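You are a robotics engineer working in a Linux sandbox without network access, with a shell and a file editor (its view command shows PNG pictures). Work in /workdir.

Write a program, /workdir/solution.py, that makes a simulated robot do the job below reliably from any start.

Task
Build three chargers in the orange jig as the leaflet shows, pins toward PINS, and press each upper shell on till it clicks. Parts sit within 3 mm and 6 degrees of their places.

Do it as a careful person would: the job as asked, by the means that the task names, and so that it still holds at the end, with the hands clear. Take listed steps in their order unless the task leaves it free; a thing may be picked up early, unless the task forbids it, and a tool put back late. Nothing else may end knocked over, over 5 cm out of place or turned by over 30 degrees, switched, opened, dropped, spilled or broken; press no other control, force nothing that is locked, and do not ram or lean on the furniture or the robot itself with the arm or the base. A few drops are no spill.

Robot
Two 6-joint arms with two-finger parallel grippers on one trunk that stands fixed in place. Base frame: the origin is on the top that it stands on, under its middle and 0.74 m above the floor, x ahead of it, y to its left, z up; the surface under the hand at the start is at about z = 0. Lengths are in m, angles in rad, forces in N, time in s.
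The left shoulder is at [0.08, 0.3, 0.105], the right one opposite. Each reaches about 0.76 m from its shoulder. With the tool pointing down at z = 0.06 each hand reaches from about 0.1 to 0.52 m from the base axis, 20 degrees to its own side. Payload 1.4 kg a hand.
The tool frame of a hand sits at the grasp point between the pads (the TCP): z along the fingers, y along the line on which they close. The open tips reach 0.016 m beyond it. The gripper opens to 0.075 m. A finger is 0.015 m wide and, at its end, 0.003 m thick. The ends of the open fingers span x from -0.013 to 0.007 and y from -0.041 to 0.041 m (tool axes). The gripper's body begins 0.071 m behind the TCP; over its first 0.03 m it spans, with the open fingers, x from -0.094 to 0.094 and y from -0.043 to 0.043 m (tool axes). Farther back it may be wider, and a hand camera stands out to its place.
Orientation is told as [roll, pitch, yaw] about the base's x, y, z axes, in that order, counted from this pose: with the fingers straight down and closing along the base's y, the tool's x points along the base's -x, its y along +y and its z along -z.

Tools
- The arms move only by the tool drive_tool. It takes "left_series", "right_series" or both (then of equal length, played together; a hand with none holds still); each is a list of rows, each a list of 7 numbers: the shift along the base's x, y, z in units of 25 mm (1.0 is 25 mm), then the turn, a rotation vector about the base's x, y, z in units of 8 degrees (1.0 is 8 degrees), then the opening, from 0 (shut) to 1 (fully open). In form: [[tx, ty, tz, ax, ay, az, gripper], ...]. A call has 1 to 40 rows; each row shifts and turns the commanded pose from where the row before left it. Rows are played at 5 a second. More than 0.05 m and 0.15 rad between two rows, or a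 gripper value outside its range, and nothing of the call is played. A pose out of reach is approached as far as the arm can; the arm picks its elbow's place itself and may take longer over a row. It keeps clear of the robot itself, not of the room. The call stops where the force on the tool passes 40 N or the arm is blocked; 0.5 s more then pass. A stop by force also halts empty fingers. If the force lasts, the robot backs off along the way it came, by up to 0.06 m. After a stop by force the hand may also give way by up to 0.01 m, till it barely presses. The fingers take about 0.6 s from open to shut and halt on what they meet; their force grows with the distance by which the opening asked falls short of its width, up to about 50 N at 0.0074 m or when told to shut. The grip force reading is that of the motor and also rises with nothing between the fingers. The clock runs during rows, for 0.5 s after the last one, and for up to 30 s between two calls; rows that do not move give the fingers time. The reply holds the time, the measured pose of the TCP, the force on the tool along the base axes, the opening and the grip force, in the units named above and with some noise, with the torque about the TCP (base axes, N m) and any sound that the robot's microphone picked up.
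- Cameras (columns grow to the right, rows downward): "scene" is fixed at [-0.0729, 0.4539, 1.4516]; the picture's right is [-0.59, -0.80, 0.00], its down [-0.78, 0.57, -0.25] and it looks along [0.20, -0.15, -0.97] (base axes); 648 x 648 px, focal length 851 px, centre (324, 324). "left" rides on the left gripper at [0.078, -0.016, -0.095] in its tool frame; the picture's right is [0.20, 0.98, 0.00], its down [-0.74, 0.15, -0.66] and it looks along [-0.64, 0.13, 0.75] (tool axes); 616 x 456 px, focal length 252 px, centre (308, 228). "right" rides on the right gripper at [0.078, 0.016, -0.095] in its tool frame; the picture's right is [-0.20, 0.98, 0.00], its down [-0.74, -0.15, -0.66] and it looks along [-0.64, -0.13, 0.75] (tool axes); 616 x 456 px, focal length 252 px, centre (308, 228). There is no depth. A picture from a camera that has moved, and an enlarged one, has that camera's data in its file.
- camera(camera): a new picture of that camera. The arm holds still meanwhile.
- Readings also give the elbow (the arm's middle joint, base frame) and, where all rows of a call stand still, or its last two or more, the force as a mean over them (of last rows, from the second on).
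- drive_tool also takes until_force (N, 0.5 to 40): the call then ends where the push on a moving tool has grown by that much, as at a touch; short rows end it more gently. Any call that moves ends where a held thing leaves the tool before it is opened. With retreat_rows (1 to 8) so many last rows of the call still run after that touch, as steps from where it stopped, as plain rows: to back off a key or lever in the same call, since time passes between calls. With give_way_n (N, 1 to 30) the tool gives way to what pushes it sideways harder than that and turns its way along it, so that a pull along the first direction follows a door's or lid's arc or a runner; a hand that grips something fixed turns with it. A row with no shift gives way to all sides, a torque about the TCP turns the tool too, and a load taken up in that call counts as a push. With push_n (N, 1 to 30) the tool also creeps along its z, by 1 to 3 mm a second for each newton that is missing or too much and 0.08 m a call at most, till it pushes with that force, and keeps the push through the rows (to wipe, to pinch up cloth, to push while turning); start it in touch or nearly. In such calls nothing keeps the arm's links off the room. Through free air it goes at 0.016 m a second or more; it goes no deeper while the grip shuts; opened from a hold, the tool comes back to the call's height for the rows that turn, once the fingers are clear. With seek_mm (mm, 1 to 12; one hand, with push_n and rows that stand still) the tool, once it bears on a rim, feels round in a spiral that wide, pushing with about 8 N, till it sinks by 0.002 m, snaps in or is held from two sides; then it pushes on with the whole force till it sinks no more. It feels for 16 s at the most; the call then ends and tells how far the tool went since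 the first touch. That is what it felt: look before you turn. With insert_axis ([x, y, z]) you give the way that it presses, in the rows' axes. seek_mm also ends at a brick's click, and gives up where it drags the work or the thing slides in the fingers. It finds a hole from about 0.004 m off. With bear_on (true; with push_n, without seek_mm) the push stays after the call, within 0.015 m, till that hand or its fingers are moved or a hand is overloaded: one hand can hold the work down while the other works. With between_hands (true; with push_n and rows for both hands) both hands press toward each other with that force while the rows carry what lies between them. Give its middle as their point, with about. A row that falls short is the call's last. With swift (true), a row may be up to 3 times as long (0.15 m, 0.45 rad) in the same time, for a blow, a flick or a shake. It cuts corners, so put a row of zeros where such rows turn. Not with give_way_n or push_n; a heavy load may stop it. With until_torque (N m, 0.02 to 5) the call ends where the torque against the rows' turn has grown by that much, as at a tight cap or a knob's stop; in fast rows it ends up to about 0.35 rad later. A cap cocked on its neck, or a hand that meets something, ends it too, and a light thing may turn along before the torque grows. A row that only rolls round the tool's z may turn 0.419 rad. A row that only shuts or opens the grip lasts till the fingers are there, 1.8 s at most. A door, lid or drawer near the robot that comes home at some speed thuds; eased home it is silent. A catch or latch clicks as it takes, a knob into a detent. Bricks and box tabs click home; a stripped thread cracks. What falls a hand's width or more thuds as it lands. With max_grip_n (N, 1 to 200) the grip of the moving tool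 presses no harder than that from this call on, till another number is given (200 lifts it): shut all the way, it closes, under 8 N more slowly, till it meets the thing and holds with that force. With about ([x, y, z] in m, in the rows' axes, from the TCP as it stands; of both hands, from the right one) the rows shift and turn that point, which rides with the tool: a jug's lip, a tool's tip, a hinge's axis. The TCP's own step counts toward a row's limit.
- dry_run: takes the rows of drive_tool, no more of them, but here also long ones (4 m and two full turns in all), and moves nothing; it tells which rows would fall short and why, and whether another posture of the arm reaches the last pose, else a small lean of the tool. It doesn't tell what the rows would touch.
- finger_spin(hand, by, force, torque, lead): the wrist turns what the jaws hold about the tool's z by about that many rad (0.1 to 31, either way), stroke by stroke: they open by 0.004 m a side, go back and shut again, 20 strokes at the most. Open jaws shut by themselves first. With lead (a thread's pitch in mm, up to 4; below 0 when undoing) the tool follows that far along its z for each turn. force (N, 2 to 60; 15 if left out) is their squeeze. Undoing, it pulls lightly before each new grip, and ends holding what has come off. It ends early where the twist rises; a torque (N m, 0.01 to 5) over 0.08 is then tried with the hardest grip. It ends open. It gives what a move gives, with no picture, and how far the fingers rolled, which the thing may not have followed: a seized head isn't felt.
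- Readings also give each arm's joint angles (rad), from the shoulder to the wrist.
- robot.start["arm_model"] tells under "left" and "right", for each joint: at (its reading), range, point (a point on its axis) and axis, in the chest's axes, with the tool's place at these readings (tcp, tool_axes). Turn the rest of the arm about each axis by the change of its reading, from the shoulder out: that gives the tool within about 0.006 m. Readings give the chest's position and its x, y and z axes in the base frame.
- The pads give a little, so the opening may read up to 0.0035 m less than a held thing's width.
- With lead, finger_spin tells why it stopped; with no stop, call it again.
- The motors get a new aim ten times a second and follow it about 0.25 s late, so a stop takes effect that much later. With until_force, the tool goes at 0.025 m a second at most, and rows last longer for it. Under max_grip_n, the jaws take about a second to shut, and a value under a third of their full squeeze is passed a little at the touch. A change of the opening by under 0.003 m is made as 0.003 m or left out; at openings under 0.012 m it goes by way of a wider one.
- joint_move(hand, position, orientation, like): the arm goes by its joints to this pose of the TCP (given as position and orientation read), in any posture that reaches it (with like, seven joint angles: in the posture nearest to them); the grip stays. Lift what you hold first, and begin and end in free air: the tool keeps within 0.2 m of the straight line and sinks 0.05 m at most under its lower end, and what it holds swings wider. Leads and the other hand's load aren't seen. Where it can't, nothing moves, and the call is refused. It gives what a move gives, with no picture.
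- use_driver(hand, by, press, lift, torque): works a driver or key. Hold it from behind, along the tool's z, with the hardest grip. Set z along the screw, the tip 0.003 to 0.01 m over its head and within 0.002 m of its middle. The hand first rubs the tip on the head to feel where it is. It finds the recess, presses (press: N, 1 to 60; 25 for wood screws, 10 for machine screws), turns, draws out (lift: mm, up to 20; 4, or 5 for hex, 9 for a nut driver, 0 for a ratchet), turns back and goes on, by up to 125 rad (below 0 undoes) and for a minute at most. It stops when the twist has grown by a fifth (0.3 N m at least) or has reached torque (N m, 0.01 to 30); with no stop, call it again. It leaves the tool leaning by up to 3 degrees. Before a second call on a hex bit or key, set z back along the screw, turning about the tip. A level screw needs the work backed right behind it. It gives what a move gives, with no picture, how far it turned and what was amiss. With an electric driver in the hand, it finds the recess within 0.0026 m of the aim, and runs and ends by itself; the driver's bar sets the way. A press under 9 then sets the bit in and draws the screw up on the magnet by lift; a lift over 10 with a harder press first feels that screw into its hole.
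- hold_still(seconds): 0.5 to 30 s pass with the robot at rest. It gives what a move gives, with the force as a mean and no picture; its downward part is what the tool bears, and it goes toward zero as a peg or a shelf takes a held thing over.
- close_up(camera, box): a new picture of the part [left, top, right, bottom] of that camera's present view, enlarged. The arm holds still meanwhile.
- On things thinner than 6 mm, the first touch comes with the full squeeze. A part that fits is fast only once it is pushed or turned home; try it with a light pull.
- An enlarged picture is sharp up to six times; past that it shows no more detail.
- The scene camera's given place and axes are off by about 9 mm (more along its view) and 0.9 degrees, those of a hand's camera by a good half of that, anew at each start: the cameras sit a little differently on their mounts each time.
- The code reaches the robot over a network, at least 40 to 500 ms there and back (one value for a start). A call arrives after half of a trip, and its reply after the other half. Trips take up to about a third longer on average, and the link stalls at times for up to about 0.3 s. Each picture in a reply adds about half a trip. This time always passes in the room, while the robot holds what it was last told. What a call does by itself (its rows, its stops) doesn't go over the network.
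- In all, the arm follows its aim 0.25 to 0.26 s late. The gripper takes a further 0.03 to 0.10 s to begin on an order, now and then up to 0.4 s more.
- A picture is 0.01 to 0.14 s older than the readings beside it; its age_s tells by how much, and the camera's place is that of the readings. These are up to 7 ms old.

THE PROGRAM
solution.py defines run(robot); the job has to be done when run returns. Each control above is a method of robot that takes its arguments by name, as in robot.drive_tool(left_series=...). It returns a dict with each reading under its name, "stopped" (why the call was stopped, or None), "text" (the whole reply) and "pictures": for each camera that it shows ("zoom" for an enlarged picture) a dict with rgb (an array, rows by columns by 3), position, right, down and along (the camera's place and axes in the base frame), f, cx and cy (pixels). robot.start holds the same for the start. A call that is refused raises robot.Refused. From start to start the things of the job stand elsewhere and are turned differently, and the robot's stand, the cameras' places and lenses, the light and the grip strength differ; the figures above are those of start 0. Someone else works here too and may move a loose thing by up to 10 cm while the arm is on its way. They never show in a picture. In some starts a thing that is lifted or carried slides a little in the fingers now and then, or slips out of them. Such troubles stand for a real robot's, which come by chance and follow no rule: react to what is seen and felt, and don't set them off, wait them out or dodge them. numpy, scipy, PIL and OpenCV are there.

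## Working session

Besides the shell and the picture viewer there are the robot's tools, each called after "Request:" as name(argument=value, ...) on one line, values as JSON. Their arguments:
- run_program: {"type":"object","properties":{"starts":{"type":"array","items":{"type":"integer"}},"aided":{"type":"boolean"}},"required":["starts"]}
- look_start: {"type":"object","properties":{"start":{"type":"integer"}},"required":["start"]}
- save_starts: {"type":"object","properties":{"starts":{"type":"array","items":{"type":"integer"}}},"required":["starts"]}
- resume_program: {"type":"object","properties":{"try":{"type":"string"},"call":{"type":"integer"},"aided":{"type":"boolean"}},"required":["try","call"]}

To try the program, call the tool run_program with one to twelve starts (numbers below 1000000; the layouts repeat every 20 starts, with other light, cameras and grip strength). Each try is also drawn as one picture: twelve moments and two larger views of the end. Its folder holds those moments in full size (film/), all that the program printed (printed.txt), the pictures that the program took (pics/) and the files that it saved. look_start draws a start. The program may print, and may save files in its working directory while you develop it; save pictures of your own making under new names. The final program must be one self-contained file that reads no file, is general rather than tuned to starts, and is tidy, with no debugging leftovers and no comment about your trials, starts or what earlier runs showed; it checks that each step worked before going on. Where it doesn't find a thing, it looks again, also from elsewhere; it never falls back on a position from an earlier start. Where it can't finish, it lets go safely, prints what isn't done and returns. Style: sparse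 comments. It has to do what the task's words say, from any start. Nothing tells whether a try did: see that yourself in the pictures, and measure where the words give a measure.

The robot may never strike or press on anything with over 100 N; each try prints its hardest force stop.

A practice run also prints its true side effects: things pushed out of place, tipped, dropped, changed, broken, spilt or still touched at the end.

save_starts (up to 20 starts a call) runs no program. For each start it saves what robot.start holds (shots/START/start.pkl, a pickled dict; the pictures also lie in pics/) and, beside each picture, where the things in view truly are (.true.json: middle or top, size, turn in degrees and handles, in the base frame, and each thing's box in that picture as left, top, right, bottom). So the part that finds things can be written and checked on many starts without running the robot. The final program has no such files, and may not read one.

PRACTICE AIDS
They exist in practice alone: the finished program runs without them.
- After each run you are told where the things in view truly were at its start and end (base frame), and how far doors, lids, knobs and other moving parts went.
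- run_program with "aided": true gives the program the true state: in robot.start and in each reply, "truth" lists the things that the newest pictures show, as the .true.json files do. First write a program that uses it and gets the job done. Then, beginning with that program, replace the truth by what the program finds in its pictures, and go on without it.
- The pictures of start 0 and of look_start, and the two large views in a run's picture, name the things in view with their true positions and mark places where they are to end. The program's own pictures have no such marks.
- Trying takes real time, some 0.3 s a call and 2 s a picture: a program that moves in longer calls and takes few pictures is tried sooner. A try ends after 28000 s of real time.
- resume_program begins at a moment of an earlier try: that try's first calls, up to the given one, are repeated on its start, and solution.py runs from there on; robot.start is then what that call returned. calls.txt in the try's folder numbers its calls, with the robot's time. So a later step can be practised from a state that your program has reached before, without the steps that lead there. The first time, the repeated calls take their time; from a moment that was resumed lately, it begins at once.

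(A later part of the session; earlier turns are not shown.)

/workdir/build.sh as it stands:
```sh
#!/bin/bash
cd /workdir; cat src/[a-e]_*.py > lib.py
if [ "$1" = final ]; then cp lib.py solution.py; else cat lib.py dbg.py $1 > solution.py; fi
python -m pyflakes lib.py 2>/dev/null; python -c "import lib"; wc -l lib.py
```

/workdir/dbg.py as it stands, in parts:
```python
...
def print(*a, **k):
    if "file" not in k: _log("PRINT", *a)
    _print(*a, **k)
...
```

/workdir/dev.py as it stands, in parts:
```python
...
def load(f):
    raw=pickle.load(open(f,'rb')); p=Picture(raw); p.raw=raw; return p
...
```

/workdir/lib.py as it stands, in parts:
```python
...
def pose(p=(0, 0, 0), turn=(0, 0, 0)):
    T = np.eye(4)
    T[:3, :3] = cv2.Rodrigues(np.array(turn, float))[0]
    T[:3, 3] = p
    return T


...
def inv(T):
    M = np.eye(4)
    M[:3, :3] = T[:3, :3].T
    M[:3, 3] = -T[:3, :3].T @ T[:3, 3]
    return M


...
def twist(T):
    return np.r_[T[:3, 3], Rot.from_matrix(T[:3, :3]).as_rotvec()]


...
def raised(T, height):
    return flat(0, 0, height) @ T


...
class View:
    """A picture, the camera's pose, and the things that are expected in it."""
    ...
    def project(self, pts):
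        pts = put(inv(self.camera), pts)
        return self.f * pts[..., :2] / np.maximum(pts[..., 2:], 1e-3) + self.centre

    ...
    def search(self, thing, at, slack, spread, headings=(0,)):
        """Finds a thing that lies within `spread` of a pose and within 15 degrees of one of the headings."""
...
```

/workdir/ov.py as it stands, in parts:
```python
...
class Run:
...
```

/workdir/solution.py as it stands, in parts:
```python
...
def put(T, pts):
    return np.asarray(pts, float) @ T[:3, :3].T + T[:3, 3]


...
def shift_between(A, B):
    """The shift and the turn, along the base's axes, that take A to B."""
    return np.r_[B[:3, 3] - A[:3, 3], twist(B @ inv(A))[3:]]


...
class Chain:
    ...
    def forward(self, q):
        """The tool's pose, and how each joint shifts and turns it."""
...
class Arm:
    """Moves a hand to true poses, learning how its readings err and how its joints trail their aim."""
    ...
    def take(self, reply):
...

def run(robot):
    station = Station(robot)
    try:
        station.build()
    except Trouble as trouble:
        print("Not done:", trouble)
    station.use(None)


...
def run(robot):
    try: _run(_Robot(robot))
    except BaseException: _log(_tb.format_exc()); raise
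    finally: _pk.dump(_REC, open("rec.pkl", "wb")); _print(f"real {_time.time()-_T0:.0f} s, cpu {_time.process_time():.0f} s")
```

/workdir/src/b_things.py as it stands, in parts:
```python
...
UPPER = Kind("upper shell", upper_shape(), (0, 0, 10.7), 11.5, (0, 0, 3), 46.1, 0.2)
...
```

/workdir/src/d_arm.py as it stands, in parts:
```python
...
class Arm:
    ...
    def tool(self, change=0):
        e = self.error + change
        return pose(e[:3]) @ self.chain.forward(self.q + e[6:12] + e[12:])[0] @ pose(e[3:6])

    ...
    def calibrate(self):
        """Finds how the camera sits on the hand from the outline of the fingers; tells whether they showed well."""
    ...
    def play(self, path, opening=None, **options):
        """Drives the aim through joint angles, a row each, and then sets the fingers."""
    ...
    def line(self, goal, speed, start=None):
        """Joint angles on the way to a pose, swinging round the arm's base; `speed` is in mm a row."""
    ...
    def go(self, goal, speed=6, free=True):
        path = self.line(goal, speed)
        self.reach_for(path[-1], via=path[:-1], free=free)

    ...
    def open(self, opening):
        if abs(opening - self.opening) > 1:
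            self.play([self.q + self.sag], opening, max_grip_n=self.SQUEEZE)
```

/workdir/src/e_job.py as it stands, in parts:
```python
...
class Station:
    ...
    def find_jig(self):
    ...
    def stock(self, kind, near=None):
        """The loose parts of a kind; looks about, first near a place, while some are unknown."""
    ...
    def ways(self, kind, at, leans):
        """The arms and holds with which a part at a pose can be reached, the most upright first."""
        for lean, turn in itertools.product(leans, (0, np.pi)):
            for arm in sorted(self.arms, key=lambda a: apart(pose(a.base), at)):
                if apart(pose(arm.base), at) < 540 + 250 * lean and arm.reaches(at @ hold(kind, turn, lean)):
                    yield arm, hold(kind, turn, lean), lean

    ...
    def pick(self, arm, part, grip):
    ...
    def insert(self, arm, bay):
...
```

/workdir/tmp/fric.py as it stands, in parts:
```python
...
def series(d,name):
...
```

```bash
cd /workdir; mkdir -p old/src_019; cp src/*.py dbg.py old/src_019/; cat > x3.py <<'E'
def _build(self):
    for arm in self.arms: self.calibrate(arm)
    self.find_jig()
    self.places = self.places[2:] + self.places[:2]
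    parts = self.stock(UPPER)
    arm, grip, _ = next(self.ways(UPPER, parts[0].at, (0, 0.17)))
    self.pick(arm, parts[0], grip)
    arm.go(raised(arm.tool(), 100), 12)
    goal = np.array([arm.q[0], 0.3, 1.0, -1.45, 1.57, 0])
    arm.play([arm.q + t * (goal - arm.q) for t in np.linspace(0, 1, 36)[1:]])
    view = View(self.robot.camera(camera="scene")["pictures"]["scene"])
    u, v = view.project(arm.held.at[:3, 3]).astype(int).tolist()
    self.robot.close_up(camera="scene", box=[max(0, u - 80), max(0, v - 80), min(648, u + 80), min(648, v + 80)])
    self.active = None
Station.build = _build
E
./build.sh x3.py; sed -n '/PICK left board/,$p' runs/019_start23/log.txt | awk '$1>=146 && $1<=178' | awk '{$2=""; print}' | sed 's/| dq.*F / F/' | cut -c1-140 | grep -v unlike
```

```text
1141 lib.py
146  l move0 010101 at [302.1 166.6 47.1] miss 0.1 0.3 0.4 -2 -2 -3  F[-1.5, 0.6, -0.5] w 17.1
147  l move4 111111 at [302.5 166.7 42.9] miss -0.4 0.2 -2.9 -2 2 -2  F[3.1, -2.1, 1.5] w 17.1
148  fit #148 jig 0.95/289 at [303.99 248.08 11.96] d -0.0 0.1 -0.0 -0 -1 -0
148  fit #148 board 0.76/121 at [303.98 169.69 14.74] d 0.4 0.0 -0.8 -7 -7 3
148  fit #148 lower shell 0.85/206 at [304.13 169.58 12.03] d 0.0 -0.2 -0.0 -0 -0 -2
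148  bay 2 board off -0.1 0.1 -0.8 -5 -7 7 grip -5.5 -0.0 -0.7 6 242 1
148  SEATED True -0.1 0.1 -0.8 -5 -7 7
148  RELEASE left
149  l open 24.8 -> 25.2 0.0
150  l move6 111111 at [303.3 166.5 66.7] miss -1.2 0.2 0.3 -0 -2 -4  F[1.1, -0.1, -1.9] w 25.2
151  fit #151 jig 0.94/310 at [303.59 248.23 12.35] d -0.4 0.2 0.4 -1 3 3
151  fit #151 lower shell 0.85/192 at [303.69 170.19 12.05] d -0.4 0.6 0.0 -0 -0 1
151  bay 2 board off 0.3 -0.5 -0.8 -5 -7 6
151  fit #151 board 0.91/132 at [303.11 170.39 14.91] d -0.9 0.7 0.2 6 0 1
151  SEATED True -0.6 0.2 -0.6 1 -7 7
151  STOCK board
151  PICK left board[390.9 595.03 4. ]
152  l open 33.8 -> 33.9 0.2
153  l move37 111111 at [386.7 593.1 52.2] miss -3.3 0.6 -0.2 -1 1 -7  F[9.3, 5.6, 0.8] w 33.9
154  best #154 board 1.00/193 at [392.49 597.01 6.67] d 1.1 2.3 2.7 17 -5 2
154  fit #154 board 0.56/186 at [392.35 597. 6.95] d 1.0 2.3 3.0 1 34 -3138
155  l move4 111111 at [385.6 595.2 32.3] miss -1.5 0.7 -0.8 -2 -0 0  F[3.3, 2.2, -0.3] w 33.9
156  l move0 100011 at [385.3 596.6 32.9] miss -0.9 -0.2 -1.0 -1 3 1  F[-5.4, -5.1, -1.4] w 33.9
157  l move0 001011 at [384.7 597.4 33.2] miss -0.8 -1.2 -1.6 -4 1 3  F[-0.4, -1.4, 0.1] w 33.9
158  l move0 001010 at [384.2 595.3 32.6] miss -0.4 0.8 -0.9 2 1 0  F[-0.5, -1.1, -0.2] w 33.9
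159  l move0 100011 at [384.4 596.2 34.7] miss -0.8 -0.1 -2.6 -2 2 -1  F[-4.8, -4.3, -0.9] w 33.9
159  PRINT the fingers didn't get down beside the board; trying again
159  RECOVER board[391.56 597.21 4. ]
160  l open 27.8 -> 28.0 0.1
160  STOCK board
161  l move17 111111 at [326.9 541.2 133.5] miss -1.2 1.4 1.5 5 -5 7  F[4.2, 2.7, 1.4] w 28.0
162  best #162 board 0.96/28 at [390.28 596.24 7.03] d 3.1 1.6 3.0 10 -6 -237
162  best #162 board 0.96/28 at [390.27 596.23 7.06] d 9.2 0.7 3.1 9 -7 -238
162  best #162 heat shield 0.85/27 at [391.61 595.59 3.15] d -5.5 -5.4 -0.8 2 5 1350
162  best #162 heat shield 0.87/39 at [360.88 595.49 4.34] d -5.3 -2.4 0.3 -6 16 2901
162  best #162 heat shield 0.69/32 at [594.31 408.59 4.8 ] d 11.9 1.5 0.8 2 -4 -462
163  best #163 heat shield 0.79/62 at [363.31 598.23 -2.4 ] d -1.7 -3.3 -6.7 24 -1 2
163  fit #163 heat shield 0.79/62 at [363.7 598.98 -3.63] d -1.9 -4.1 -7.9 5 31 -3139
164  best #164 board 1.00/96 at [390.94 596.81 6.08] d 0.5 0.7 -1.0 4 10 5
164  fit #164 board 0.70/79 at [390.74 596.35 6.61] d 0.4 0.2 -0.5 -20 11 -3137
164  SPOT [('por', 424, 430, 4), ('por', 439, 502, 4), ('por', 457, 576, 4), ('boa', 391, 597, 4)]
164  PICK left board[390.94 596.81 4. ]
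165  l open 33.8 -> 33.9 0.0
166  l move16 111111 at [382. 597.1 52. ] miss 1.4 -1.6 -0.0 2 -1 -13  F[6.6, 5.2, 1.5] w 33.9
167  best #167 board 1.00/184 at [392.36 596.48 4.72] d 1.5 0.0 0.7 17 -2 0
167  fit #167 board 0.55/171 at [392.21 596.43 4.97] d 1.3 -0.1 1.0 -8 45 -3141
168  l move5 111111 at [383.6 593.1 26.5] miss 1.0 2.0 5.1 6 -8 3  F[-3.0, -2.6, -1.4] w 33.9
169  l move0 001110 at [385.2 595.8 32.9] miss -0.5 -0.7 -1.3 -1 4 0  F[-2.8, -1.9, -1.7] w 33.9
170  l move0 100010 at [386.2 595. 32.1] miss -1.4 0.8 -0.1 -1 1 3  F[-0.3, -0.9, -0.6] w 33.9
171  l move0 101010 at [385.6 595.9 32.7] miss -1.0 -0.7 -1.1 -3 4 -0  F[1.0, 1.1, 0.9] w 33.9
172  l move0 100111 at [383.8 594.8 32.6] miss 0.7 0.8 -0.5 2 -7 3  F[-3.0, -1.9, -1.6] w 33.9
173  l open 0 -> 17.1 16.2
174  fit #174 board 0.64/171 at [391.08 597.71 4.2 ] d -1.3 0.4 -0.0 17 20 -1
174  best #174 board 0.93/180 at [390.83 597.84 4.03] d -1.6 0.4 -0.2 24 3 -1
174  INSERT left 0
175  l move25 111111 at [297.7 324. 64.7] miss 1.2 -0.7 2.7 1 -4 -0  F[-0.5, 1.0, 0.5] w 17.1
176  fit #176 jig 0.91/341 at [304.69 249.43 10.79] d 0.7 1.4 -1.2 8 0 -1
176  fit #176 board 0.95/140 at [300.72 325.12 35.46] d -1.3 -0.3 1.4 -5 7 2
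176  fit #176 lower shell 0.88/149 at [304.29 325.85 12.01] d 0.3 -0.1 0.0 -0 -1 -1
176  bay 0 board off -3.5 -0.7 19.9 -12 11 4 grip -3.0 0.5 -2.4 19 -30 1
177  l move3 111111 at [299.4 323.9 52.8] miss 0.8 -0.5 2.3 2 -3 -2  F[-1.3, -0.5, 1.3] w 17.1
178  l move0 110000 at [300.5 323.9 56.2] miss -0.5 -0.5 -1.2 -1 6 2  F[1.5, 0.7, -0.9] w 17.1
```

Request:
run_program(starts=[31])

```text
start 31: the program crashed; ended at 94 s after 48 calls; force stops 0; side effects: case upper is still touched; picture: runs/020_start31/film.png
truly, at the start (base frame, m): lower shell middle [0.174, 0.481, 0.009], turned -101.0 degrees; charger board middle [0.29, 0.459, 0.013], turned -101.0 degrees; pin block middle [0.327, -0.007, 0.014], turned -100.0 degrees; port block middle [0.359, 0.446, 0.014], turned -101.0 degrees; heat shield middle [0.392, -0.019, 0.013], turned -100.0 degrees; lower shell middle [0.188, 0.555, 0.009], turned -101.0 degrees; charger board middle [0.304, 0.534, 0.013], turned -101.0 degrees; pin block middle [0.313, -0.082, 0.014], turned -100.0 degrees; port block middle [0.373, 0.521, 0.014], turned -101.0 degrees; heat shield middle [0.378, -0.094, 0.013], turned -100.0 degrees; lower shell middle [0.202, 0.63, 0.009], turned -101.0 degrees; charger board middle [0.318, 0.608, 0.013], turned -101.0 degrees; pin block middle [0.3, -0.156, 0.014], turned -100.0 degrees; port block middle [0.387, 0.595, 0.014], turned -101.0 degrees; heat shield middle [0.364, -0.168, 0.013], turned -100.0 degrees; upper shell middle [0.224, 0.012, 0.013], turned -100.0 degrees
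truly, at the end (base frame, m): lower shell middle [0.174, 0.481, 0.009], turned -101.0 degrees; charger board middle [0.29, 0.459, 0.013], turned -101.0 degrees; pin block middle [0.327, -0.007, 0.014], turned -100.0 degrees; port block middle [0.359, 0.446, 0.014], turned -101.0 degrees; heat shield middle [0.392, -0.019, 0.013], turned -100.0 degrees; lower shell middle [0.188, 0.555, 0.009], turned -101.0 degrees; charger board middle [0.304, 0.534, 0.013], turned -101.0 degrees; pin block middle [0.313, -0.082, 0.014], turned -100.0 degrees; port block middle [0.373, 0.521, 0.014], turned -101.0 degrees; heat shield middle [0.378, -0.094, 0.013], turned -100.0 degrees; lower shell middle [0.202, 0.63, 0.009], turned -101.0 degrees; charger board middle [0.318, 0.608, 0.013], turned -101.0 degrees; pin block middle [0.3, -0.156, 0.014], turned -100.0 degrees; port block middle [0.387, 0.595, 0.014], turned -101.0 degrees; heat shield middle [0.364, -0.168, 0.013], turned -100.0 degrees; upper shell middle [0.224, 0.012, 0.013], turned -100.0 degrees
real 119 s, cpu 14 s
Traceback (most recent call last):
  File "solution.py", line 1206, in run
    try: _run(_Robot(robot))
         ~~~~^^^^^^^^^^^^^^^
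  File "solution.py", line 1138, in run
    station.build()
    ~~~~~~~~~~~~~^^
  File "solution.py", line 1221, in _build
    self.robot.close_up(camera="scene", box=[max(0, u - 80), max(0, v - 80), min(648, u + 80), min(648, v + 80)])
    ~~~~~~~~~~~~~~~~~~~^^^^^^^^^^^^^^^^^^^^^^^^^^^^^^^^^^^^^^^^^^^^^^^^^^^^^^^^^^^^^^^^^^^^^^^^^^^^^^^^^^^^^^^^^^
  File "solution.py", line 1157, in call
    rep = getattr(s.r, name)(**kw); _N[0] += 1
Refused: -104 is not a number from 0 to 648
```

```bash
cd /workdir; tail -5 runs/020_start31/calls.txt; python - <<'E'
import pickle,numpy as np
r=pickle.load(open('runs/020_start31/rec.pkl','rb'))
c=r['calls'][-1][2]['pictures']['scene']; print({k:v for k,v in c.items()})
print(r['calls'][-2][2]['text'])
E
ls runs/020_start31/pics | tail -3
```

```text
43 81.0 s drive_tool
44 81.3 s close_up
45 84.8 s drive_tool
46 92.8 s drive_tool
47 93.2 s camera
{'position': array([0.0569, 0.4977, 1.0705]), 'right': array([-0.7907, -0.6122,  0.    ]), 'down': array([-0.5796,  0.7486, -0.322 ]), 'along': array([ 0.1972, -0.2546, -0.9467]), 'f': 591.1, 'cx': 324.0, 'cy': 324.0, 'age_s': 0.116}
time_s: 92.8
left_position: [0.1758, 0.4552, 0.1346]
left_orientation: [-0.023, -0.103, 0.913]
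left_force: [0.6, 1.1, 0.5]
left_torque: [-0.01, 0.03, -0.02]
left_width: 0.0744
left_gripper_force: 0.1
left_joint angles: [-0.944, -0.225, 0.0, 1.974, 1.292, 1.545, -0.031]
left_elbow: [0.037, 0.2689, 0.362]
right_position: [0.2787, -0.0583, 0.7241]
right_orientation: [3.131, 0.145, -2.299]
right_force: [-2.3, -3.2, -4.8]
right_torque: [0.07, 0.01, 0.01]
right_width: 0.0456
right_gripper_force: 15.4
right_joint angles: [0.841, 0.293, 0.0, 1.012, -1.452, 1.581, 0.003]
right_elbow: [0.1241, -0.2281, 0.3582]
right joints allow a turn about the tool's z of: [1.571, -1.571]
chest position: [-0.0001, -0.0, 0.105]
chest axes: [[1.0, 0.0, 0.0], [0.0, 1.0, 0.0], [0.0, 0.0, 1.0]]
056_zoom.png
060_scene.json
060_scene.png
```

```bash
cd /workdir; python - <<'E'
from ov import *
r=Run('020_start31'); st=r.rec['start']
class Rb: start=st
a=Arm(Rb,'right'); a.take(r.rec['calls'][-2][2]); rows=[]; last=a.chain.forward(a.q)[0]
g=np.array([1.1,0.8,0.9,-1.45,1.57,0])
for t in np.linspace(0,1,25)[1:]:
    T=a.chain.forward(a.q+t*(g-a.q))[0]; s=shift_between(last,T); last=T
    rows.append([*np.round(s[:3]/25,4).tolist(),*np.round(np.degrees(s[3:])/8,4).tolist(),0])
p=r.rec['calls'][-1][2]['pictures']['scene']; v=View(dict(p,rgb=np.zeros((648,648,3)))); u,w=v.project(put(T,(0,0,10))).astype(int); print(T[:3,3],u,w)
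open('solution.py','w').write(f"""def run(robot):
    robot.drive_tool(right_series={rows})
    robot.close_up(camera='scene',box=[{u-70},{w-70},{u+70},{w+70}])
""")
E
```

```text
[314.8  201.03 538.77] 300 130
```

Request:
resume_program(try="020_start31", call=47)

```text
start 31: the program ran to its end; ended at 99 s after 2 calls; force stops 0; side effects: case upper is still touched; picture: runs/021_start31/film.png
truly, at the start (base frame, m): lower shell middle [0.174, 0.481, 0.009], turned -101.0 degrees; charger board middle [0.29, 0.459, 0.013], turned -101.0 degrees; pin block middle [0.327, -0.007, 0.014], turned -100.0 degrees; port block middle [0.359, 0.446, 0.014], turned -101.0 degrees; heat shield middle [0.392, -0.019, 0.013], turned -100.0 degrees; lower shell middle [0.188, 0.555, 0.009], turned -101.0 degrees; charger board middle [0.304, 0.534, 0.013], turned -101.0 degrees; pin block middle [0.313, -0.082, 0.014], turned -100.0 degrees; port block middle [0.373, 0.521, 0.014], turned -101.0 degrees; heat shield middle [0.378, -0.094, 0.013], turned -100.0 degrees; lower shell middle [0.202, 0.63, 0.009], turned -101.0 degrees; charger board middle [0.318, 0.608, 0.013], turned -101.0 degrees; pin block middle [0.3, -0.156, 0.014], turned -100.0 degrees; port block middle [0.387, 0.595, 0.014], turned -101.0 degrees; heat shield middle [0.364, -0.168, 0.013], turned -100.0 degrees; upper shell middle [0.224, 0.012, 0.013], turned -100.0 degrees
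truly, at the end (base frame, m): lower shell middle [0.174, 0.481, 0.009], turned -101.0 degrees; charger board middle [0.29, 0.459, 0.013], turned -101.0 degrees; port block middle [0.359, 0.446, 0.014], turned -101.0 degrees; heat shield middle [0.392, -0.019, 0.013], turned -100.0 degrees; lower shell middle [0.188, 0.555, 0.009], turned -101.0 degrees; charger board middle [0.304, 0.534, 0.013], turned -101.0 degrees; port block middle [0.373, 0.521, 0.014], turned -101.0 degrees; lower shell middle [0.202, 0.63, 0.009], turned -101.0 degrees; charger board middle [0.318, 0.608, 0.013], turned -101.0 degrees; port block middle [0.387, 0.595, 0.014], turned -101.0 degrees; upper shell middle [0.224, 0.012, 0.013], turned -100.0 degrees; upper shell middle [0.285, 0.196, 0.549], turned -27.0 degrees; upper shell middle [0.197, -0.137, 0.013], turned -100.0 degrees; black kitting tray middle [0.262, 0.542, 0.005], turned -101.0 degrees; load stick middle [0.263, 0.792, 0.033], turned 90.0 degrees; load stick middle [0.314, 0.792, 0.033], turned 90.0 degrees
```

```bash
cd /workdir; cp $(ls runs/021_start31/pics/*zoom.png | tail -1) tmp/a.png; ls runs/021_start31/pics
```

```text
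061_scene.json
061_scene.png
064_zoom.json
064_zoom.png
```

View /workdir/tmp/a.png

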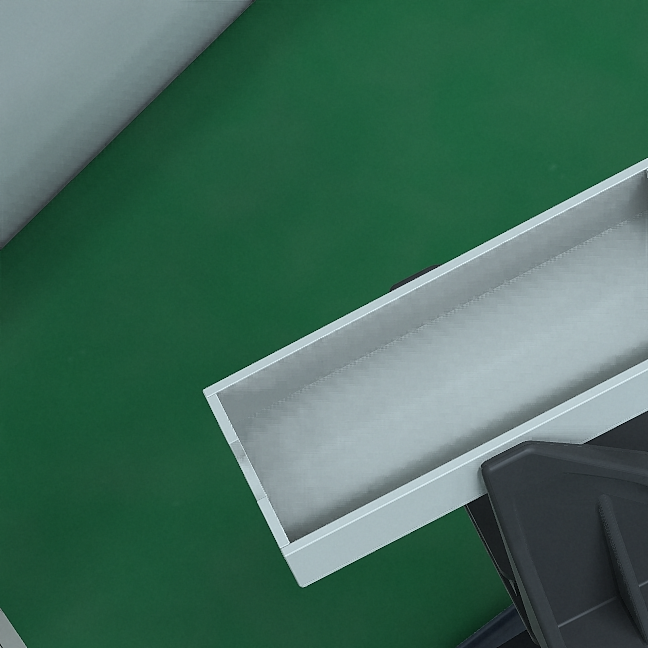

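```bash
cd /workdir; cat > tmp/fric2.py <<'E'
import sys,re; sys.path.insert(0,'.'); sys.path.insert(0,'tmp')
from fric import *
import pickle
data={}
for d in sorted(glob.glob('runs/019_*')):
    log=open(d+'/log.txt').read().split('\n')
    for name in ('left','right'):
        a,out=series(d,name)
        moves={}; bad=set(); stop=1e9
        mv=[]
        for l in log:
            m=re.match(r' *(\d+) +\d+ +'+name[0]+r' move(\d+) (\d+) at .*dq \[(.*?)\] sag',l)
            if m: moves[int(m[1])]=(int(m[2]),np.array(list(m[3]),int),np.array(m[4].split(),float)/1e3); mv.append(int(m[1]))
            n=int(l.split()[0]) if l.strip() and l.split()[0].isdigit() else 0
            if 'SEATED' in l: bad|={n-1,n-2,n+1} if not any('open' in x and x.split()[0]==str(n-2) for x in log if x.strip()) else set()
            if 'RELEASE' in l: bad|={n,n+2}
            if 'PRINT' in l and ("won't" in l or 'seated' in l): stop=min(stop,n)
        rows=[]
        for o in out:
            if o['n'] in moves and o['n'] not in bad and o['n']<stop:
                k,j,short=moves[o['n']]; target=o['q']+short
                way=np.sign(o['aims'][-1]-(o['aims'][-3] if k else o['q0']+ (o['aims'][-1]-target)*0)) 
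                T,J=a.chain.forward(o['q'])
                rows.append(dict(n=o['n'],k=k,j=j,short=short,q=o['q'],q0=o['q0'],trail=o['aims'][-1]-o['q'],aims=o['aims'],target=target,J=J,T=T,w=o['w']))
        if len(rows)>60: data[d[5:],name]=rows
pickle.dump(data,open('tmp/fr.pkl','wb')); print({k:len(v) for k,v in data.items()})
E
python tmp/fric2.py
cat > tmp/fric3.py <<'E'
import pickle,numpy as np
np.set_printoptions(precision=1,suppress=True,linewidth=200)
data=pickle.load(open('tmp/fr.pkl','rb'))
def obs(r):
    if r['k']: 
        step=r['target']-(r['q0'] if r['k']<1 else r['aims'][-3]-(r['aims'][-1]-r['target'])*0)
        way=np.sign(r['aims'][-1]-r['aims'][-3]); total=r['q']-r['q0']
        ok=(np.sign(total)==way)&(abs(total)>0.003)
    else:
        way=np.sign(r['target']-r['q0']); total=r['q']-r['q0']; ok=(r['j']==1)&(total*way>0.002)
    return way,ok
for key,rows in data.items():
    A=[];b=[];jj=[];kk=[];cur=[]
    for r in rows:
        way,ok=obs(r); Ji=np.linalg.inv(r['J']); R=r['T'][:3,:3]
        for j in np.flatnonzero(ok):
            e=np.eye(6)[j]
            A.append(np.r_[e,e*way[j],Ji[j,:3],Ji[j,3:]@R,e*(r['q'][1]-0.5),e*(r['q'][2]-1.5),e*way[j]*(r['k']==0),e*way[j]*(r['k']>12)]); b.append(r['trail'][j]); jj.append(j); kk.append(r['k']); cur.append(r['short'][j])
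    A=np.array(A);b=np.array(b);jj=np.array(jj);kk=np.array(kk);cur=np.array(cur)
    s=f'{key[0][4:]} {key[1][0]} cur {np.array([np.std(cur[jj==j]) for j in range(6)])*1e3}'
    for cols in (np.arange(12),np.arange(18),np.arange(30),np.arange(42)):
        x=np.linalg.lstsq(np.vstack([A[:,cols],1e-4*np.eye(len(cols))]),np.r_[b,np.zeros(len(cols))],rcond=None)[0]; res=b-A[:,cols]@x
        s+=f' | {np.array([np.std(res[jj==j]) for j in range(6)])*1e3}'
        if len(cols)==18: x18=x
    print(s); print('      g',x18[:6]*1e3,'f',x18[6:12]*1e3,'d',x18[12:15],x18[15:18]*1e3,' f(nudge)',x[30:36]*1e3,'f(long)',x[36:]*1e3)
E
python tmp/fric3.py
```

```text
Traceback (most recent call last):
  File "/workdir/tmp/fric2.py", line 22, in <module>
    way=np.sign(o['aims'][-1]-(o['aims'][-3] if k else o['q0']+ (o['aims'][-1]-target)*0))
                               ~~~~~~~~~^^^^
IndexError: index -3 is out of bounds for axis 0 with size 2
Traceback (most recent call last):
  File "/workdir/tmp/fric3.py", line 3, in <module>
    data=pickle.load(open('tmp/fr.pkl','rb'))
                     ~~~~^^^^^^^^^^^^^^^^^^^
FileNotFoundError: [Errno 2] No such file or directory: 'tmp/fr.pkl'
```

```bash
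cd /workdir; sed -i "/way=np.sign(o\['aims'\]/d; s/if o\['n'\] in moves and o\['n'\] not in bad and o\['n'\]<stop:/if o['n'] in moves and o['n'] not in bad and o['n']<stop and len(o['aims'])>=(4 if moves[o['n']][0] else 3):/" tmp/fric2.py; python tmp/fric2.py; sed -i "s/r\['aims'\]\[-1\]-r\['aims'\]\[-3\]/r['aims'][-1]-r['aims'][-3]/" tmp/fric3.py; python tmp/fric3.py
```

```text
{('019_start20', 'left'): 176, ('019_start21', 'left'): 176, ('019_start23', 'left'): 152, ('019_start24', 'left'): 298, ('019_start25', 'left'): 91, ('019_start25', 'right'): 128, ('019_start29', 'left'): 127, ('019_start29', 'right'): 92, ('019_start31', 'left'): 221, ('019_start32', 'left'): 70, ('019_start32', 'right'): 133, ('019_start36', 'left'): 170, ('019_start38', 'left'): 101, ('019_start38', 'right'): 78}
start20 l cur [3.6 5.9 7.2 5.1 3.3 4.3] | [4.1 6.6 7.5 6.  3.  4.5] | [3.1 5.7 5.2 4.4 2.7 3.5] | [3.  5.5 5.1 4.4 2.7 3.3] | [2.9 5.3 5.  4.4 2.5 3.3]
      g [-0.3 -3.  -3.2  3.2  2.   9.8] f [3.2 9.5 7.6 3.2 3.2 3.4] d [ 2.3  1.  -1.8] [ 2.5 -2.2 11. ]  f(nudge) [-1.2 -3.  -4.6  0.8  1.  -0.3] f(long) [ 0.2 -3.3 -0.8 -0.4 -2.   0.4]
start21 l cur [3.  4.5 5.2 4.  3.1 3.5] | [3.1 4.1 5.5 4.3 3.1 3.3] | [2.6 3.9 5.4 4.1 3.  2.9] | [2.6 3.5 4.9 3.8 3.  2.9] | [2.5 3.4 4.8 3.7 2.9 3. ]
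      g [ 0.   0.5 -4.   1.4  1.2  6.6] f [3.9 7.5 6.2 3.1 2.7 3.5] d [-0.8  0.1 -1.4] [3.4 0.7 9.2]  f(nudge) [-1.1 -1.9 -1.4  0.2  1.4  0.4] f(long) [ 0.4 -1.9  1.6  1.4 -0.6  0.2]
start23 l cur [3.7 4.2 6.9 4.6 3.  3.6] | [3.9 5.1 7.5 5.2 2.6 3.3] | [2.9 4.4 5.5 4.3 2.4 3.3] | [2.8 4.3 5.3 4.3 2.3 3.3] | [2.8 4.2 5.3 4.3 2.3 3.2]
      g [  1.2  -0.4 -11.7   9.5   0.3   1.1] f [ 3.7 10.   7.4  4.1  2.8  2.9] d [-0.9 -0.6 -2.2] [ 0.7 -3.4  2.2]  f(nudge) [ 0.2  1.5  0.4  0.2 -0.1  1.4] f(long) [ 0.5 -0.   0.4  0.1 -1.1  1. ]
start24 l cur [4.2 4.2 6.4 4.6 2.7 3.2] | [4.8 5.4 7.5 4.2 2.5 3. ] | [4.  5.  6.9 4.2 2.5 2.7] | [3.7 5.  6.7 4.1 2.5 2.7] | [3.7 5.  6.6 4.1 2.4 2.7]
      g [ 2.9 -0.5  1.2 -1.8 -0.9 -2.7] f [ 2.8 10.3  6.2  3.4  3.5  4.2] d [-1.1  1.  -0.3] [-0.  -0.6 -4.9]  f(nudge) [-0.6  0.3  3.5 -0.2  1.1  0.2] f(long) [-1.   0.4 -1.3 -1.2 -1.3 -1. ]
start25 l cur [2.6 5.3 5.5 5.  2.4 3.5] | [2.2 5.2 7.4 6.4 2.1 3.1] | [2.1 4.6 7.  6.3 2.1 3. ] | [1.8 4.2 6.7 6.1 2.  2.8] | [1.5 4.  6.6 5.6 1.8 2.7]
      g [  2.4  -0.1  -0.5  -0.5  -1.  -17.8] f [ 3.2 11.2  6.   2.8  2.7  4.3] d [-0.4 -0.2  0.3] [  0.4  -0.7 -19.9]  f(nudge) [ 0.4 -2.6  3.  -6.   1.4  1.4] f(long) [ 2.  -2.   3.   1.4 -0.9  2.3]
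start25 r cur [2.5 5.  4.3 3.9 2.3 3.8] | [2.2 5.6 5.3 3.5 2.  3.4] | [2.1 5.3 4.5 3.2 2.  3.4] | [2.1 5.  4.3 3.1 1.9 3.3] | [2.  4.9 4.3 3.1 1.7 2.9]
      g [ -0.1   0.1 -10.4   8.9   0.6   6.9] f [3.  8.8 5.  3.  3.8 3.9] d [ 0.3 -0.5 -2.7] [-1.4  0.8 -6.4]  f(nudge) [1.6 2.9 2.3 0.5 1.7 2.4] f(long) [ 0.2  1.2  2.1  0.4  0.  -0.9]
start29 l cur [3.  5.4 5.7 4.7 2.6 3.5] | [3.1 4.6 5.5 4.8 2.7 3.2] | [2.9 3.3 4.2 3.7 2.8 2.7] | [2.9 3.2 4.  3.5 2.7 2.6] | [2.9 3.1 4.  3.5 2.6 2.6]
      g [ 0.2 -1.3  4.7 -5.9  0.6 13.6] f [3.  8.6 6.2 4.5 2.8 3.7] d [1.  1.1 1.4] [ 2.6  2.1 13.2]  f(nudge) [-1.5 -1.6  0.6  0.1  1.3 -0. ] f(long) [-0.1  0.5  0.9  1.   0.7 -1. ]
start29 r cur [3.7 4.5 4.8 3.3 2.5 4.7] | [3.2 4.3 4.2 3.1 1.8 4.2] | [2.3 3.9 4.3 2.8 1.8 3.5] | [2.3 3.5 3.9 2.8 1.7 3.5] | [2.3 3.4 3.8 2.7 1.6 3.5]
      g [ 0.1  0.9 -2.2 -0.7 -2.2 -6.2] f [2.6 8.8 6.  2.4 3.  5.1] d [-1.1 -0.   0.6] [ 0.3 -0.2  7.2]  f(nudge) [-0.   1.6 -2.9 -0.5  1.   0.2] f(long) [ 1.1 -1.6 -1.6  1.3  1.6  1.1]
start31 l cur [2.6 4.7 4.6 4.1 2.8 3.8] | [3.2 4.7 5.5 5.6 2.4 3.6] | [2.9 4.1 5.6 5.  2.4 3.4] | [2.9 4.2 5.3 4.8 2.4 3.3] | [2.9 4.1 5.2 4.7 2.2 3.2]
      g [  0.6  -1.7   2.4  -2.8  -2.2 -17.4] f [2.7 8.3 4.8 4.6 2.8 2.5] d [-0.1  0.5  2.5] [ -3.4   2.4 -17.8]  f(nudge) [-0.4 -1.6 -1.5 -2.1  1.7  0.4] f(long) [ 0.7 -1.8  2.4  1.   0.1  1.1]
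start32 l cur [2.2 4.7 5.3 3.6 2.6 3.4] | [2.  4.3 5.4 4.1 2.  3.1] | [1.8 3.5 4.8 4.1 2.  3.1] | [1.9 3.5 4.5 3.8 1.8 3. ] | [1.7 3.4 4.1 3.8 1.7 3. ]
      g [-1.3  1.7 -0.1 -3.5  0.4 11.5] f [3.1 9.8 8.  2.6 2.2 5. ] d [ 0.3  1.  -0.6] [ 0.1 -0.4 14.6]  f(nudge) [ 0.   0.1 -3.2  1.6  0.6 -0.6] f(long) [ 1.6  1.   3.5 -1.6 -0.5 -0.3]
start32 r cur [2.  4.  5.7 4.7 2.9 2.6] | [2.3 4.2 6.2 5.5 2.7 2.3] | [2.3 3.  5.6 5.2 2.7 2.3] | [2.  2.7 5.5 4.9 2.5 2.3] | [2.  2.7 5.4 4.9 2.4 2.3]
      g [-0.3  1.1  3.6 -6.5 -1.2  0.3] f [2.2 9.7 6.9 3.8 3.7 3.7] d [ 0.1 -0.3 -0.4] [-2.5  0.8  2.2]  f(nudge) [-0.9 -0.7  5.1 -1.1  0.7  0.2] f(long) [-0.3  0.4  1.4  0.2 -0.7 -0.1]
start36 l cur [2.6 4.2 4.8 3.4 3.4 3.1] | [2.3 4.  4.5 3.8 2.6 3.2] | [2.3 3.9 4.1 3.6 2.6 3.3] | [2.2 3.6 3.9 3.5 2.6 3. ] | [2.2 3.5 3.9 3.4 1.9 3. ]
      g [-1.7  0.9 -2.6  1.1 -0.6  9.9] f [2.5 7.7 5.5 2.6 2.8 2.7] d [-0.3  0.1 -1. ] [-1.6  0.3 12.7]  f(nudge) [ 0.3 -2.2 -1.4 -1.7  2.7 -0.3] f(long) [ 0.5  0.4 -0.7 -1.2 -2.1 -0.1]
start38 l cur [2.4 4.6 5.4 4.4 2.5 2.8] | [2.1 5.3 5.7 4.2 2.  2.4] | [2.3 5.  5.  4.2 1.9 2.8] | [2.1 4.7 4.6 4.  1.9 2.7] | [2.  4.5 4.3 3.8 1.8 2.5]
      g [  1.3   0.6  -6.1   4.6  -0.7 -29.4] f [ 2.4 11.4  4.6  2.7  2.8  3.1] d [ 0.  -0.3 -1.6] [ -0.1   0.9 -28.4]  f(nudge) [ 1.1 -2.5 -8.3 -3.7  1.2  2.3] f(long) [ 1.6 -3.  -2.6 -1.   0.7  1.1]
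start38 r cur [2.2 3.2 4.4 3.6 3.4 2.9] | [2.  3.1 4.4 2.7 2.4 2.3] | [2.  3.2 3.7 2.7 2.3 2.3] | [1.9 3.  3.1 2.5 2.3 2.3] | [1.8 2.8 3.  2.5 2.  2.2]
      g [ 0.2 -0.1 -8.2  5.6 -0.4 -6.9] f [1.8 9.6 5.4 2.4 1.9 2.9] d [-0.   0.5 -0.6] [ 1.4 -0.1  6.6]  f(nudge) [ 0.   1.7 -2.4 -0.7  0.1  0.1] f(long) [ 1.7  1.6  1.1  0.3 -3.6 -1.3]
```

```bash
cd /workdir; cat > tmp/fric4.py <<'E'
import pickle,numpy as np,cv2
np.set_printoptions(precision=2,suppress=True,linewidth=200)
data=pickle.load(open('tmp/fr.pkl','rb'))
def obs(r):
    if r['k']: 
        way=np.sign(r['aims'][-1]-r['aims'][-3]); total=r['q']-r['q0']
        ok=(np.sign(total)==way)&(abs(total)>0.003)
    else:
        way=np.sign(r['target']-r['q0']); total=r['q']-r['q0']; ok=(r['j']==1)&(total*way>0.002)
    return way,ok
img=np.full((1000,1500,3),255,np.uint8)
for col,key in enumerate([('019_start24','left'),('019_start31','left')]):
  rows=data[key]
  for j in range(4):
    y0=125+250*j
    for t in (-20,-10,0,10,20): cv2.line(img,(col*750,y0-5*t),(col*750+740,y0-5*t),(200,200,200))
    for i,r in enumerate(rows):
        way,ok=obs(r)
        if ok[j]:
            c=(0,0,255) if way[j]>0 else (255,0,0)
            p=(col*750+int(i*740/len(rows)),int(y0-5e3*r['trail'][j]))
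            if r['k']==0: cv2.circle(img,p,3,c,-1)
            elif r['k']<=12: cv2.circle(img,p,3,c,1)
            else: cv2.drawMarker(img,p,c,cv2.MARKER_TILTED_CROSS,7)
cv2.imwrite('tmp/a.png',img)
E
python tmp/fric4.py
```

```text
(no output)
```

View /workdir/tmp/a.png

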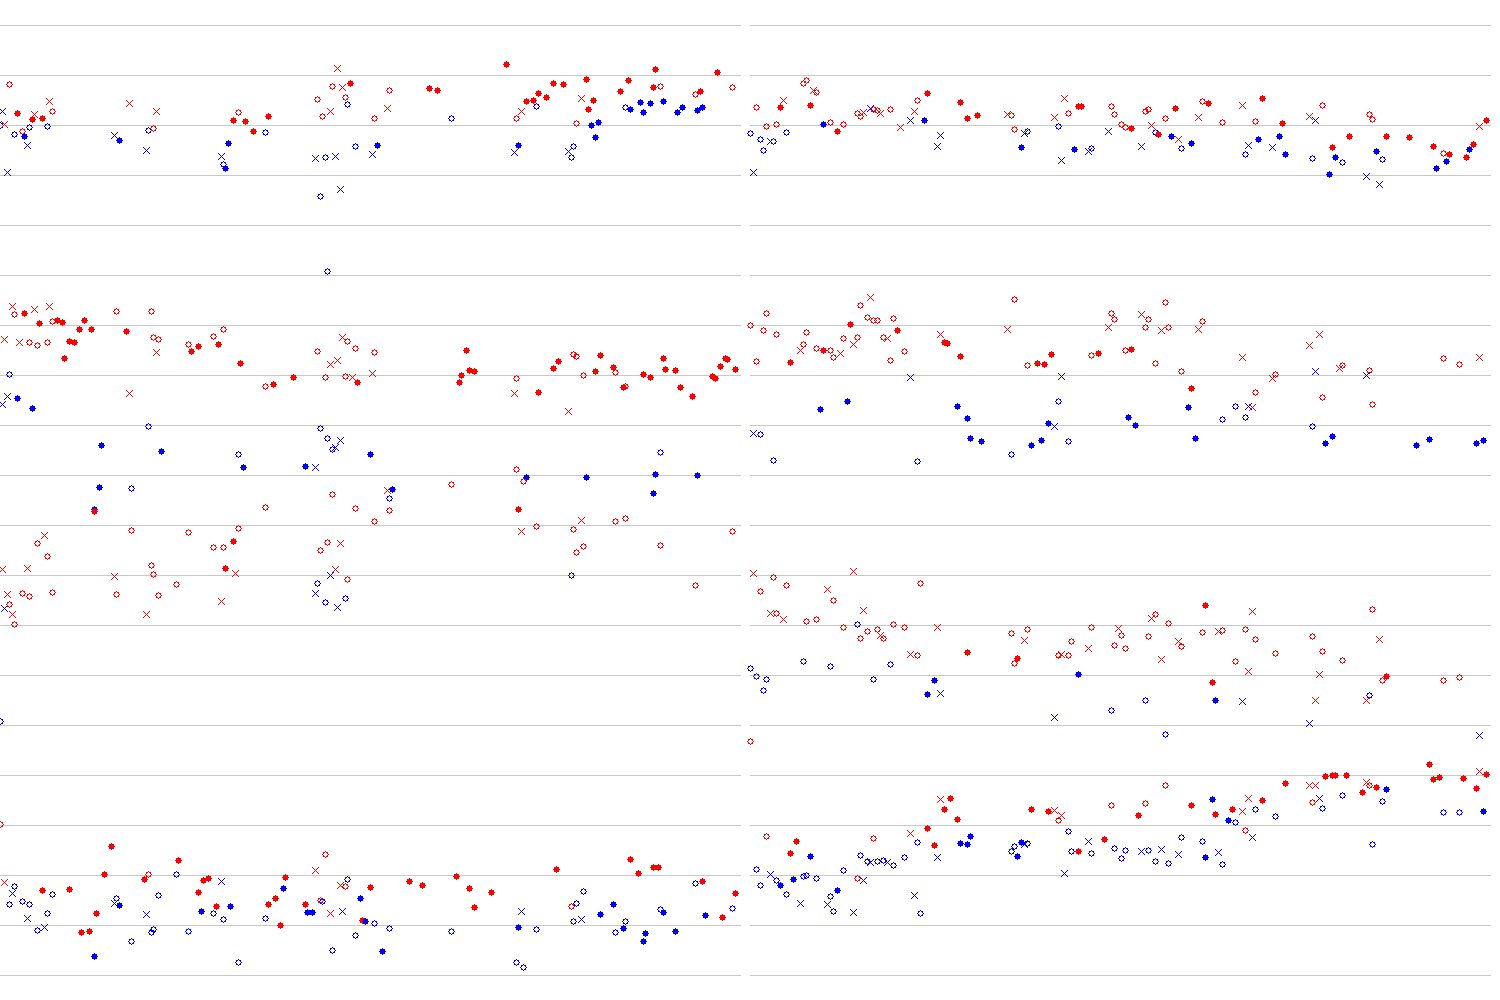

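```bash
cd /workdir; cat > tmp/fric5.py <<'E'
import sys; sys.path.insert(0,'.')
from ov import *
for d,name in (('019_start31','left'),('019_start24','left'),('019_start25','right')):
    r=Run(d); st=r.rec['start']
    class Rb: start=st
    a=Arm(Rb,name); calls=[]
    for n,(c,kw,rep) in enumerate(r.rec['calls'],1):
        if c!='drive_tool' or name+'_series' not in kw: continue
        if 'push_n' in kw or rep['stopped']: break
        a.take(rep); calls.append((np.array(kw[name+'_series']),a.read.copy()))
    a.take(st); T0=a.read.copy()
    for label,f in (('exact',lambda x:x),('r2',lambda x:x.round(2)),('r3',lambda x:x.round(3)),('f16',lambda x:x.astype(np.float16).astype(float))):
        T=T0.copy(); D=[]
        for rows,read in calls:
            for row in f(rows):
                T=T.copy(); T[:3,3]+=25*row[:3]; T[:3,:3]=pose(turn=np.radians(8*row[3:6]))[:3,:3]@T[:3,:3]
            D.append(np.r_[T[:3,3]-read[:3,3],1e3*twist(inv(read)@T)[3:]])
        D=np.array(D); k=len(D)//8
        print(d,label,len(D),'std',D.std(0).round(1),'block-median std',np.std([np.median(D[i*k:(i+1)*k],0) for i in range(8)],0).round(1))
        if label=='exact': print(np.array([np.median(D[i*k:(i+1)*k],0) for i in range(8)]).T.round(1))
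E
python tmp/fric5.py
```

```text
019_start31 exact 341 std [1.1 0.9 3.  4.3 6.8 3.3] block-median std [0.3 0.5 1.6 0.8 1.7 0.8]
[[ 0.5  0.4  0.1 -0.   0.4  0.1 -0.2 -0.3]
 [-0.3 -0.2 -0.5  0.1  0.   0.1  0.7  1. ]
 [ 0.4 -0.9  3.1  2.6  1.8  3.1  3.8  4. ]
 [-0.8  0.7  0.8  0.8  2.1  1.3  0.2  1. ]
 [-0.6  2.3 -2.1 -2.9  1.1 -2.2  0.9  0.5]
 [-0.2 -0.   2.1  1.3 -0.2  0.2  0.4  0.8]]
019_start31 r2 341 std [ 2.9  2.4  3.9 11.4 12.7  7.2] block-median std [ 2.5  2.1  2.9 10.4 10.2  6. ]
019_start31 r3 341 std [1.1 0.9 3.  4.3 6.8 3.4] block-median std [0.3 0.5 1.6 1.  1.8 1.2]
019_start31 f16 341 std [1.1 0.9 3.  4.3 6.8 3.3] block-median std [0.3 0.5 1.6 0.8 1.7 0.8]
019_start24 exact 507 std [1.4 1.2 3.4 6.1 6.7 5.4] block-median std [0.7 0.3 0.8 1.3 1.5 2.3]
[[-0.6 -0.7 -1.2 -2.3 -2.5 -2.2 -2.5 -1.3]
 [-0.   0.4  0.3  0.7  0.3  0.1  0.5  0.8]
 [-2.4 -0.2 -0.6 -0.6 -0.2 -0.5 -0.9 -2.3]
 [ 0.   1.2  2.   2.   1.4  0.4 -2.1 -0.2]
 [ 3.9  0.9 -1.4  1.  -0.4 -0.9  1.3  1.2]
 [-1.1 -2.5 -2.1  0.4  1.2  2.   3.3  4.2]]
019_start24 r2 507 std [ 2.2  1.7  3.9 10.2 11.8 12.3] block-median std [ 1.6  1.1  1.6  8.2  9.6 10.8]
019_start24 r3 507 std [1.4 1.2 3.4 6.1 6.8 5.2] block-median std [0.7 0.2 0.9 1.4 1.8 1.8]
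019_start24 f16 507 std [1.4 1.2 3.4 6.1 6.7 5.4] block-median std [0.8 0.3 0.8 1.3 1.5 2.3]
019_start25 exact 197 std [1.6 0.9 2.9 5.2 6.8 4.3] block-median std [1.2 0.3 0.7 0.5 2.1 0.9]
[[ 0.1  0.1  0.3  1.   3.   2.8  2.8  2. ]
 [ 0.1 -0.2  0.2  0.3  0.7  0.3  0.  -0.1]
 [ 0.3 -1.  -1.  -1.8 -0.4 -0.2  0.1 -1.2]
 [-1.  -1.5 -1.1 -2.1 -1.8 -2.1 -2.2 -2.3]
 [ 1.6  0.9  0.9  0.5 -4.3 -3.7 -1.1 -0.4]
 [-0.   0.4  1.6  0.6  1.3  0.9  2.6 -0.4]]
019_start25 r2 197 std [ 1.5  1.2  3.6  6.7 11.   7.9] block-median std [1.1 0.7 2.3 3.7 8.7 6. ]
019_start25 r3 197 std [1.7 0.9 2.9 5.2 6.8 4.3] block-median std [1.3 0.2 0.7 0.4 1.6 1.2]
019_start25 f16 197 std [1.6 0.9 2.9 5.2 6.8 4.3] block-median std [1.2 0.3 0.7 0.5 2.1 0.9]
```

```bash
cd /workdir; cat > tmp/seats.py <<'E'
"""per kind: in-hand offsets when seated, and offsets after release"""
import re,glob,sys,numpy as np,collections
np.set_printoptions(precision=1,suppress=True,linewidth=200)
S=collections.defaultdict(list)
for f in sorted(g for run in sys.argv[1:] for g in glob.glob(f'runs/{run}_*/log.txt')):
    kind=None; rel=True
    for l in open(f):
        m=re.search(r'PICK \w+ (\w+)',l)
        if m: kind=m[1]
        if 'INSERT' in l: rel=False
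        if 'RELEASE' in l: rel=True
        m=re.search(r'SEATED (\w+) (.*)',l)
        if m and (rel or m[1]=='True'): S[kind,'after' if rel else 'held'].append(np.array(m[2].split(),float))
for k,v in S.items():
    v=np.array(v); print(f'{k[0]:6}{k[1]:6}{len(v):3}',' | '.join(' '.join(f'{x:.1f}' if i<3 else f'{x:.0f}' for x in np.percentile(v[:,i],(0,15,50,85,100))) for i in range(6)))
E
python tmp/seats.py 019
```

```text
lower held   33 0.0 0.1 0.3 0.5 0.6 | -0.5 -0.2 0.0 0.1 0.4 | -0.3 0.1 0.2 0.4 1.0 | -7 -3 0 3 6 | -8 -6 -2 0 1 | -4 -2 0 2 3
lower after  33 -0.6 0.0 0.2 0.4 0.6 | -0.6 -0.4 -0.1 0.0 0.2 | -0.1 -0.0 0.2 0.4 0.7 | -16 -10 -8 -5 14 | -8 -4 -2 0 3 | -5 -3 -1 2 5
board held   32 -0.6 -0.3 0.0 0.4 1.5 | -0.8 -0.7 -0.3 0.1 0.5 | -1.1 -0.5 -0.2 0.4 1.0 | -18 -8 -3 1 14 | -12 -9 -6 -2 5 | -5 -3 1 3 7
board after  32 -0.8 -0.6 -0.2 -0.1 0.3 | -1.0 -0.7 -0.5 0.1 0.2 | -0.6 -0.0 0.3 0.8 2.0 | -24 -15 -8 -5 1 | -7 -6 -4 -1 9 | -6 -1 2 4 7
pin   held   30 -0.7 0.3 0.9 1.7 2.4 | -0.5 -0.2 0.1 0.4 0.8 | -0.6 -0.4 0.0 0.4 0.7 | -7 -3 0 5 9 | -34 -19 -12 -1 11 | -7 -3 0 3 10
pin   after  30 -0.9 -0.5 0.0 1.6 1.8 | -0.6 -0.4 0.1 0.4 0.6 | -0.1 0.2 0.6 1.1 1.3 | -8 -2 0 5 7 | -38 -34 -5 2 5 | -6 -3 2 6 10
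port  held   30 -1.2 -0.8 -0.5 0.4 1.4 | -0.9 -0.6 -0.2 0.1 0.3 | -1.2 -0.2 0.7 1.2 2.6 | -10 -5 -0 3 6 | -20 -14 -4 -0 9 | -10 -5 -2 5 13
port  after  30 -0.6 -0.3 0.1 0.3 0.4 | -0.3 -0.3 0.1 0.5 0.7 | 0.0 0.2 0.3 0.5 0.8 | -7 4 6 9 9 | -11 -7 -3 -1 2 | -12 -6 -2 8 18
heat  held   27 -2.0 -0.5 0.8 1.4 2.2 | -0.7 -0.5 -0.2 0.3 0.5 | -1.6 -1.4 -1.2 -0.8 0.3 | -9 -4 -1 2 6 | -20 -7 -3 1 10 | -7 -2 1 4 10
heat  after  26 -2.9 -2.3 -0.9 0.1 1.2 | -1.4 -0.7 -0.2 0.5 0.7 | -1.0 -0.9 1.1 2.1 2.8 | -14 -4 3 11 15 | -15 -9 2 12 18 | -14 -6 1 5 16
upper held   11 -0.3 -0.3 -0.2 0.2 0.3 | -0.6 -0.2 0.0 0.2 0.3 | -0.1 -0.1 0.1 0.2 1.5 | -2 -1 1 4 7 | -22 -6 -2 6 6 | -3 -1 0 3 4
upper after  11 -0.2 -0.2 -0.1 0.1 0.3 | -0.6 -0.5 0.1 0.2 0.3 | -0.1 -0.0 0.1 0.2 0.3 | -5 -4 -1 4 7 | -2 -2 -1 0 2 | -4 -2 -1 4 5
```

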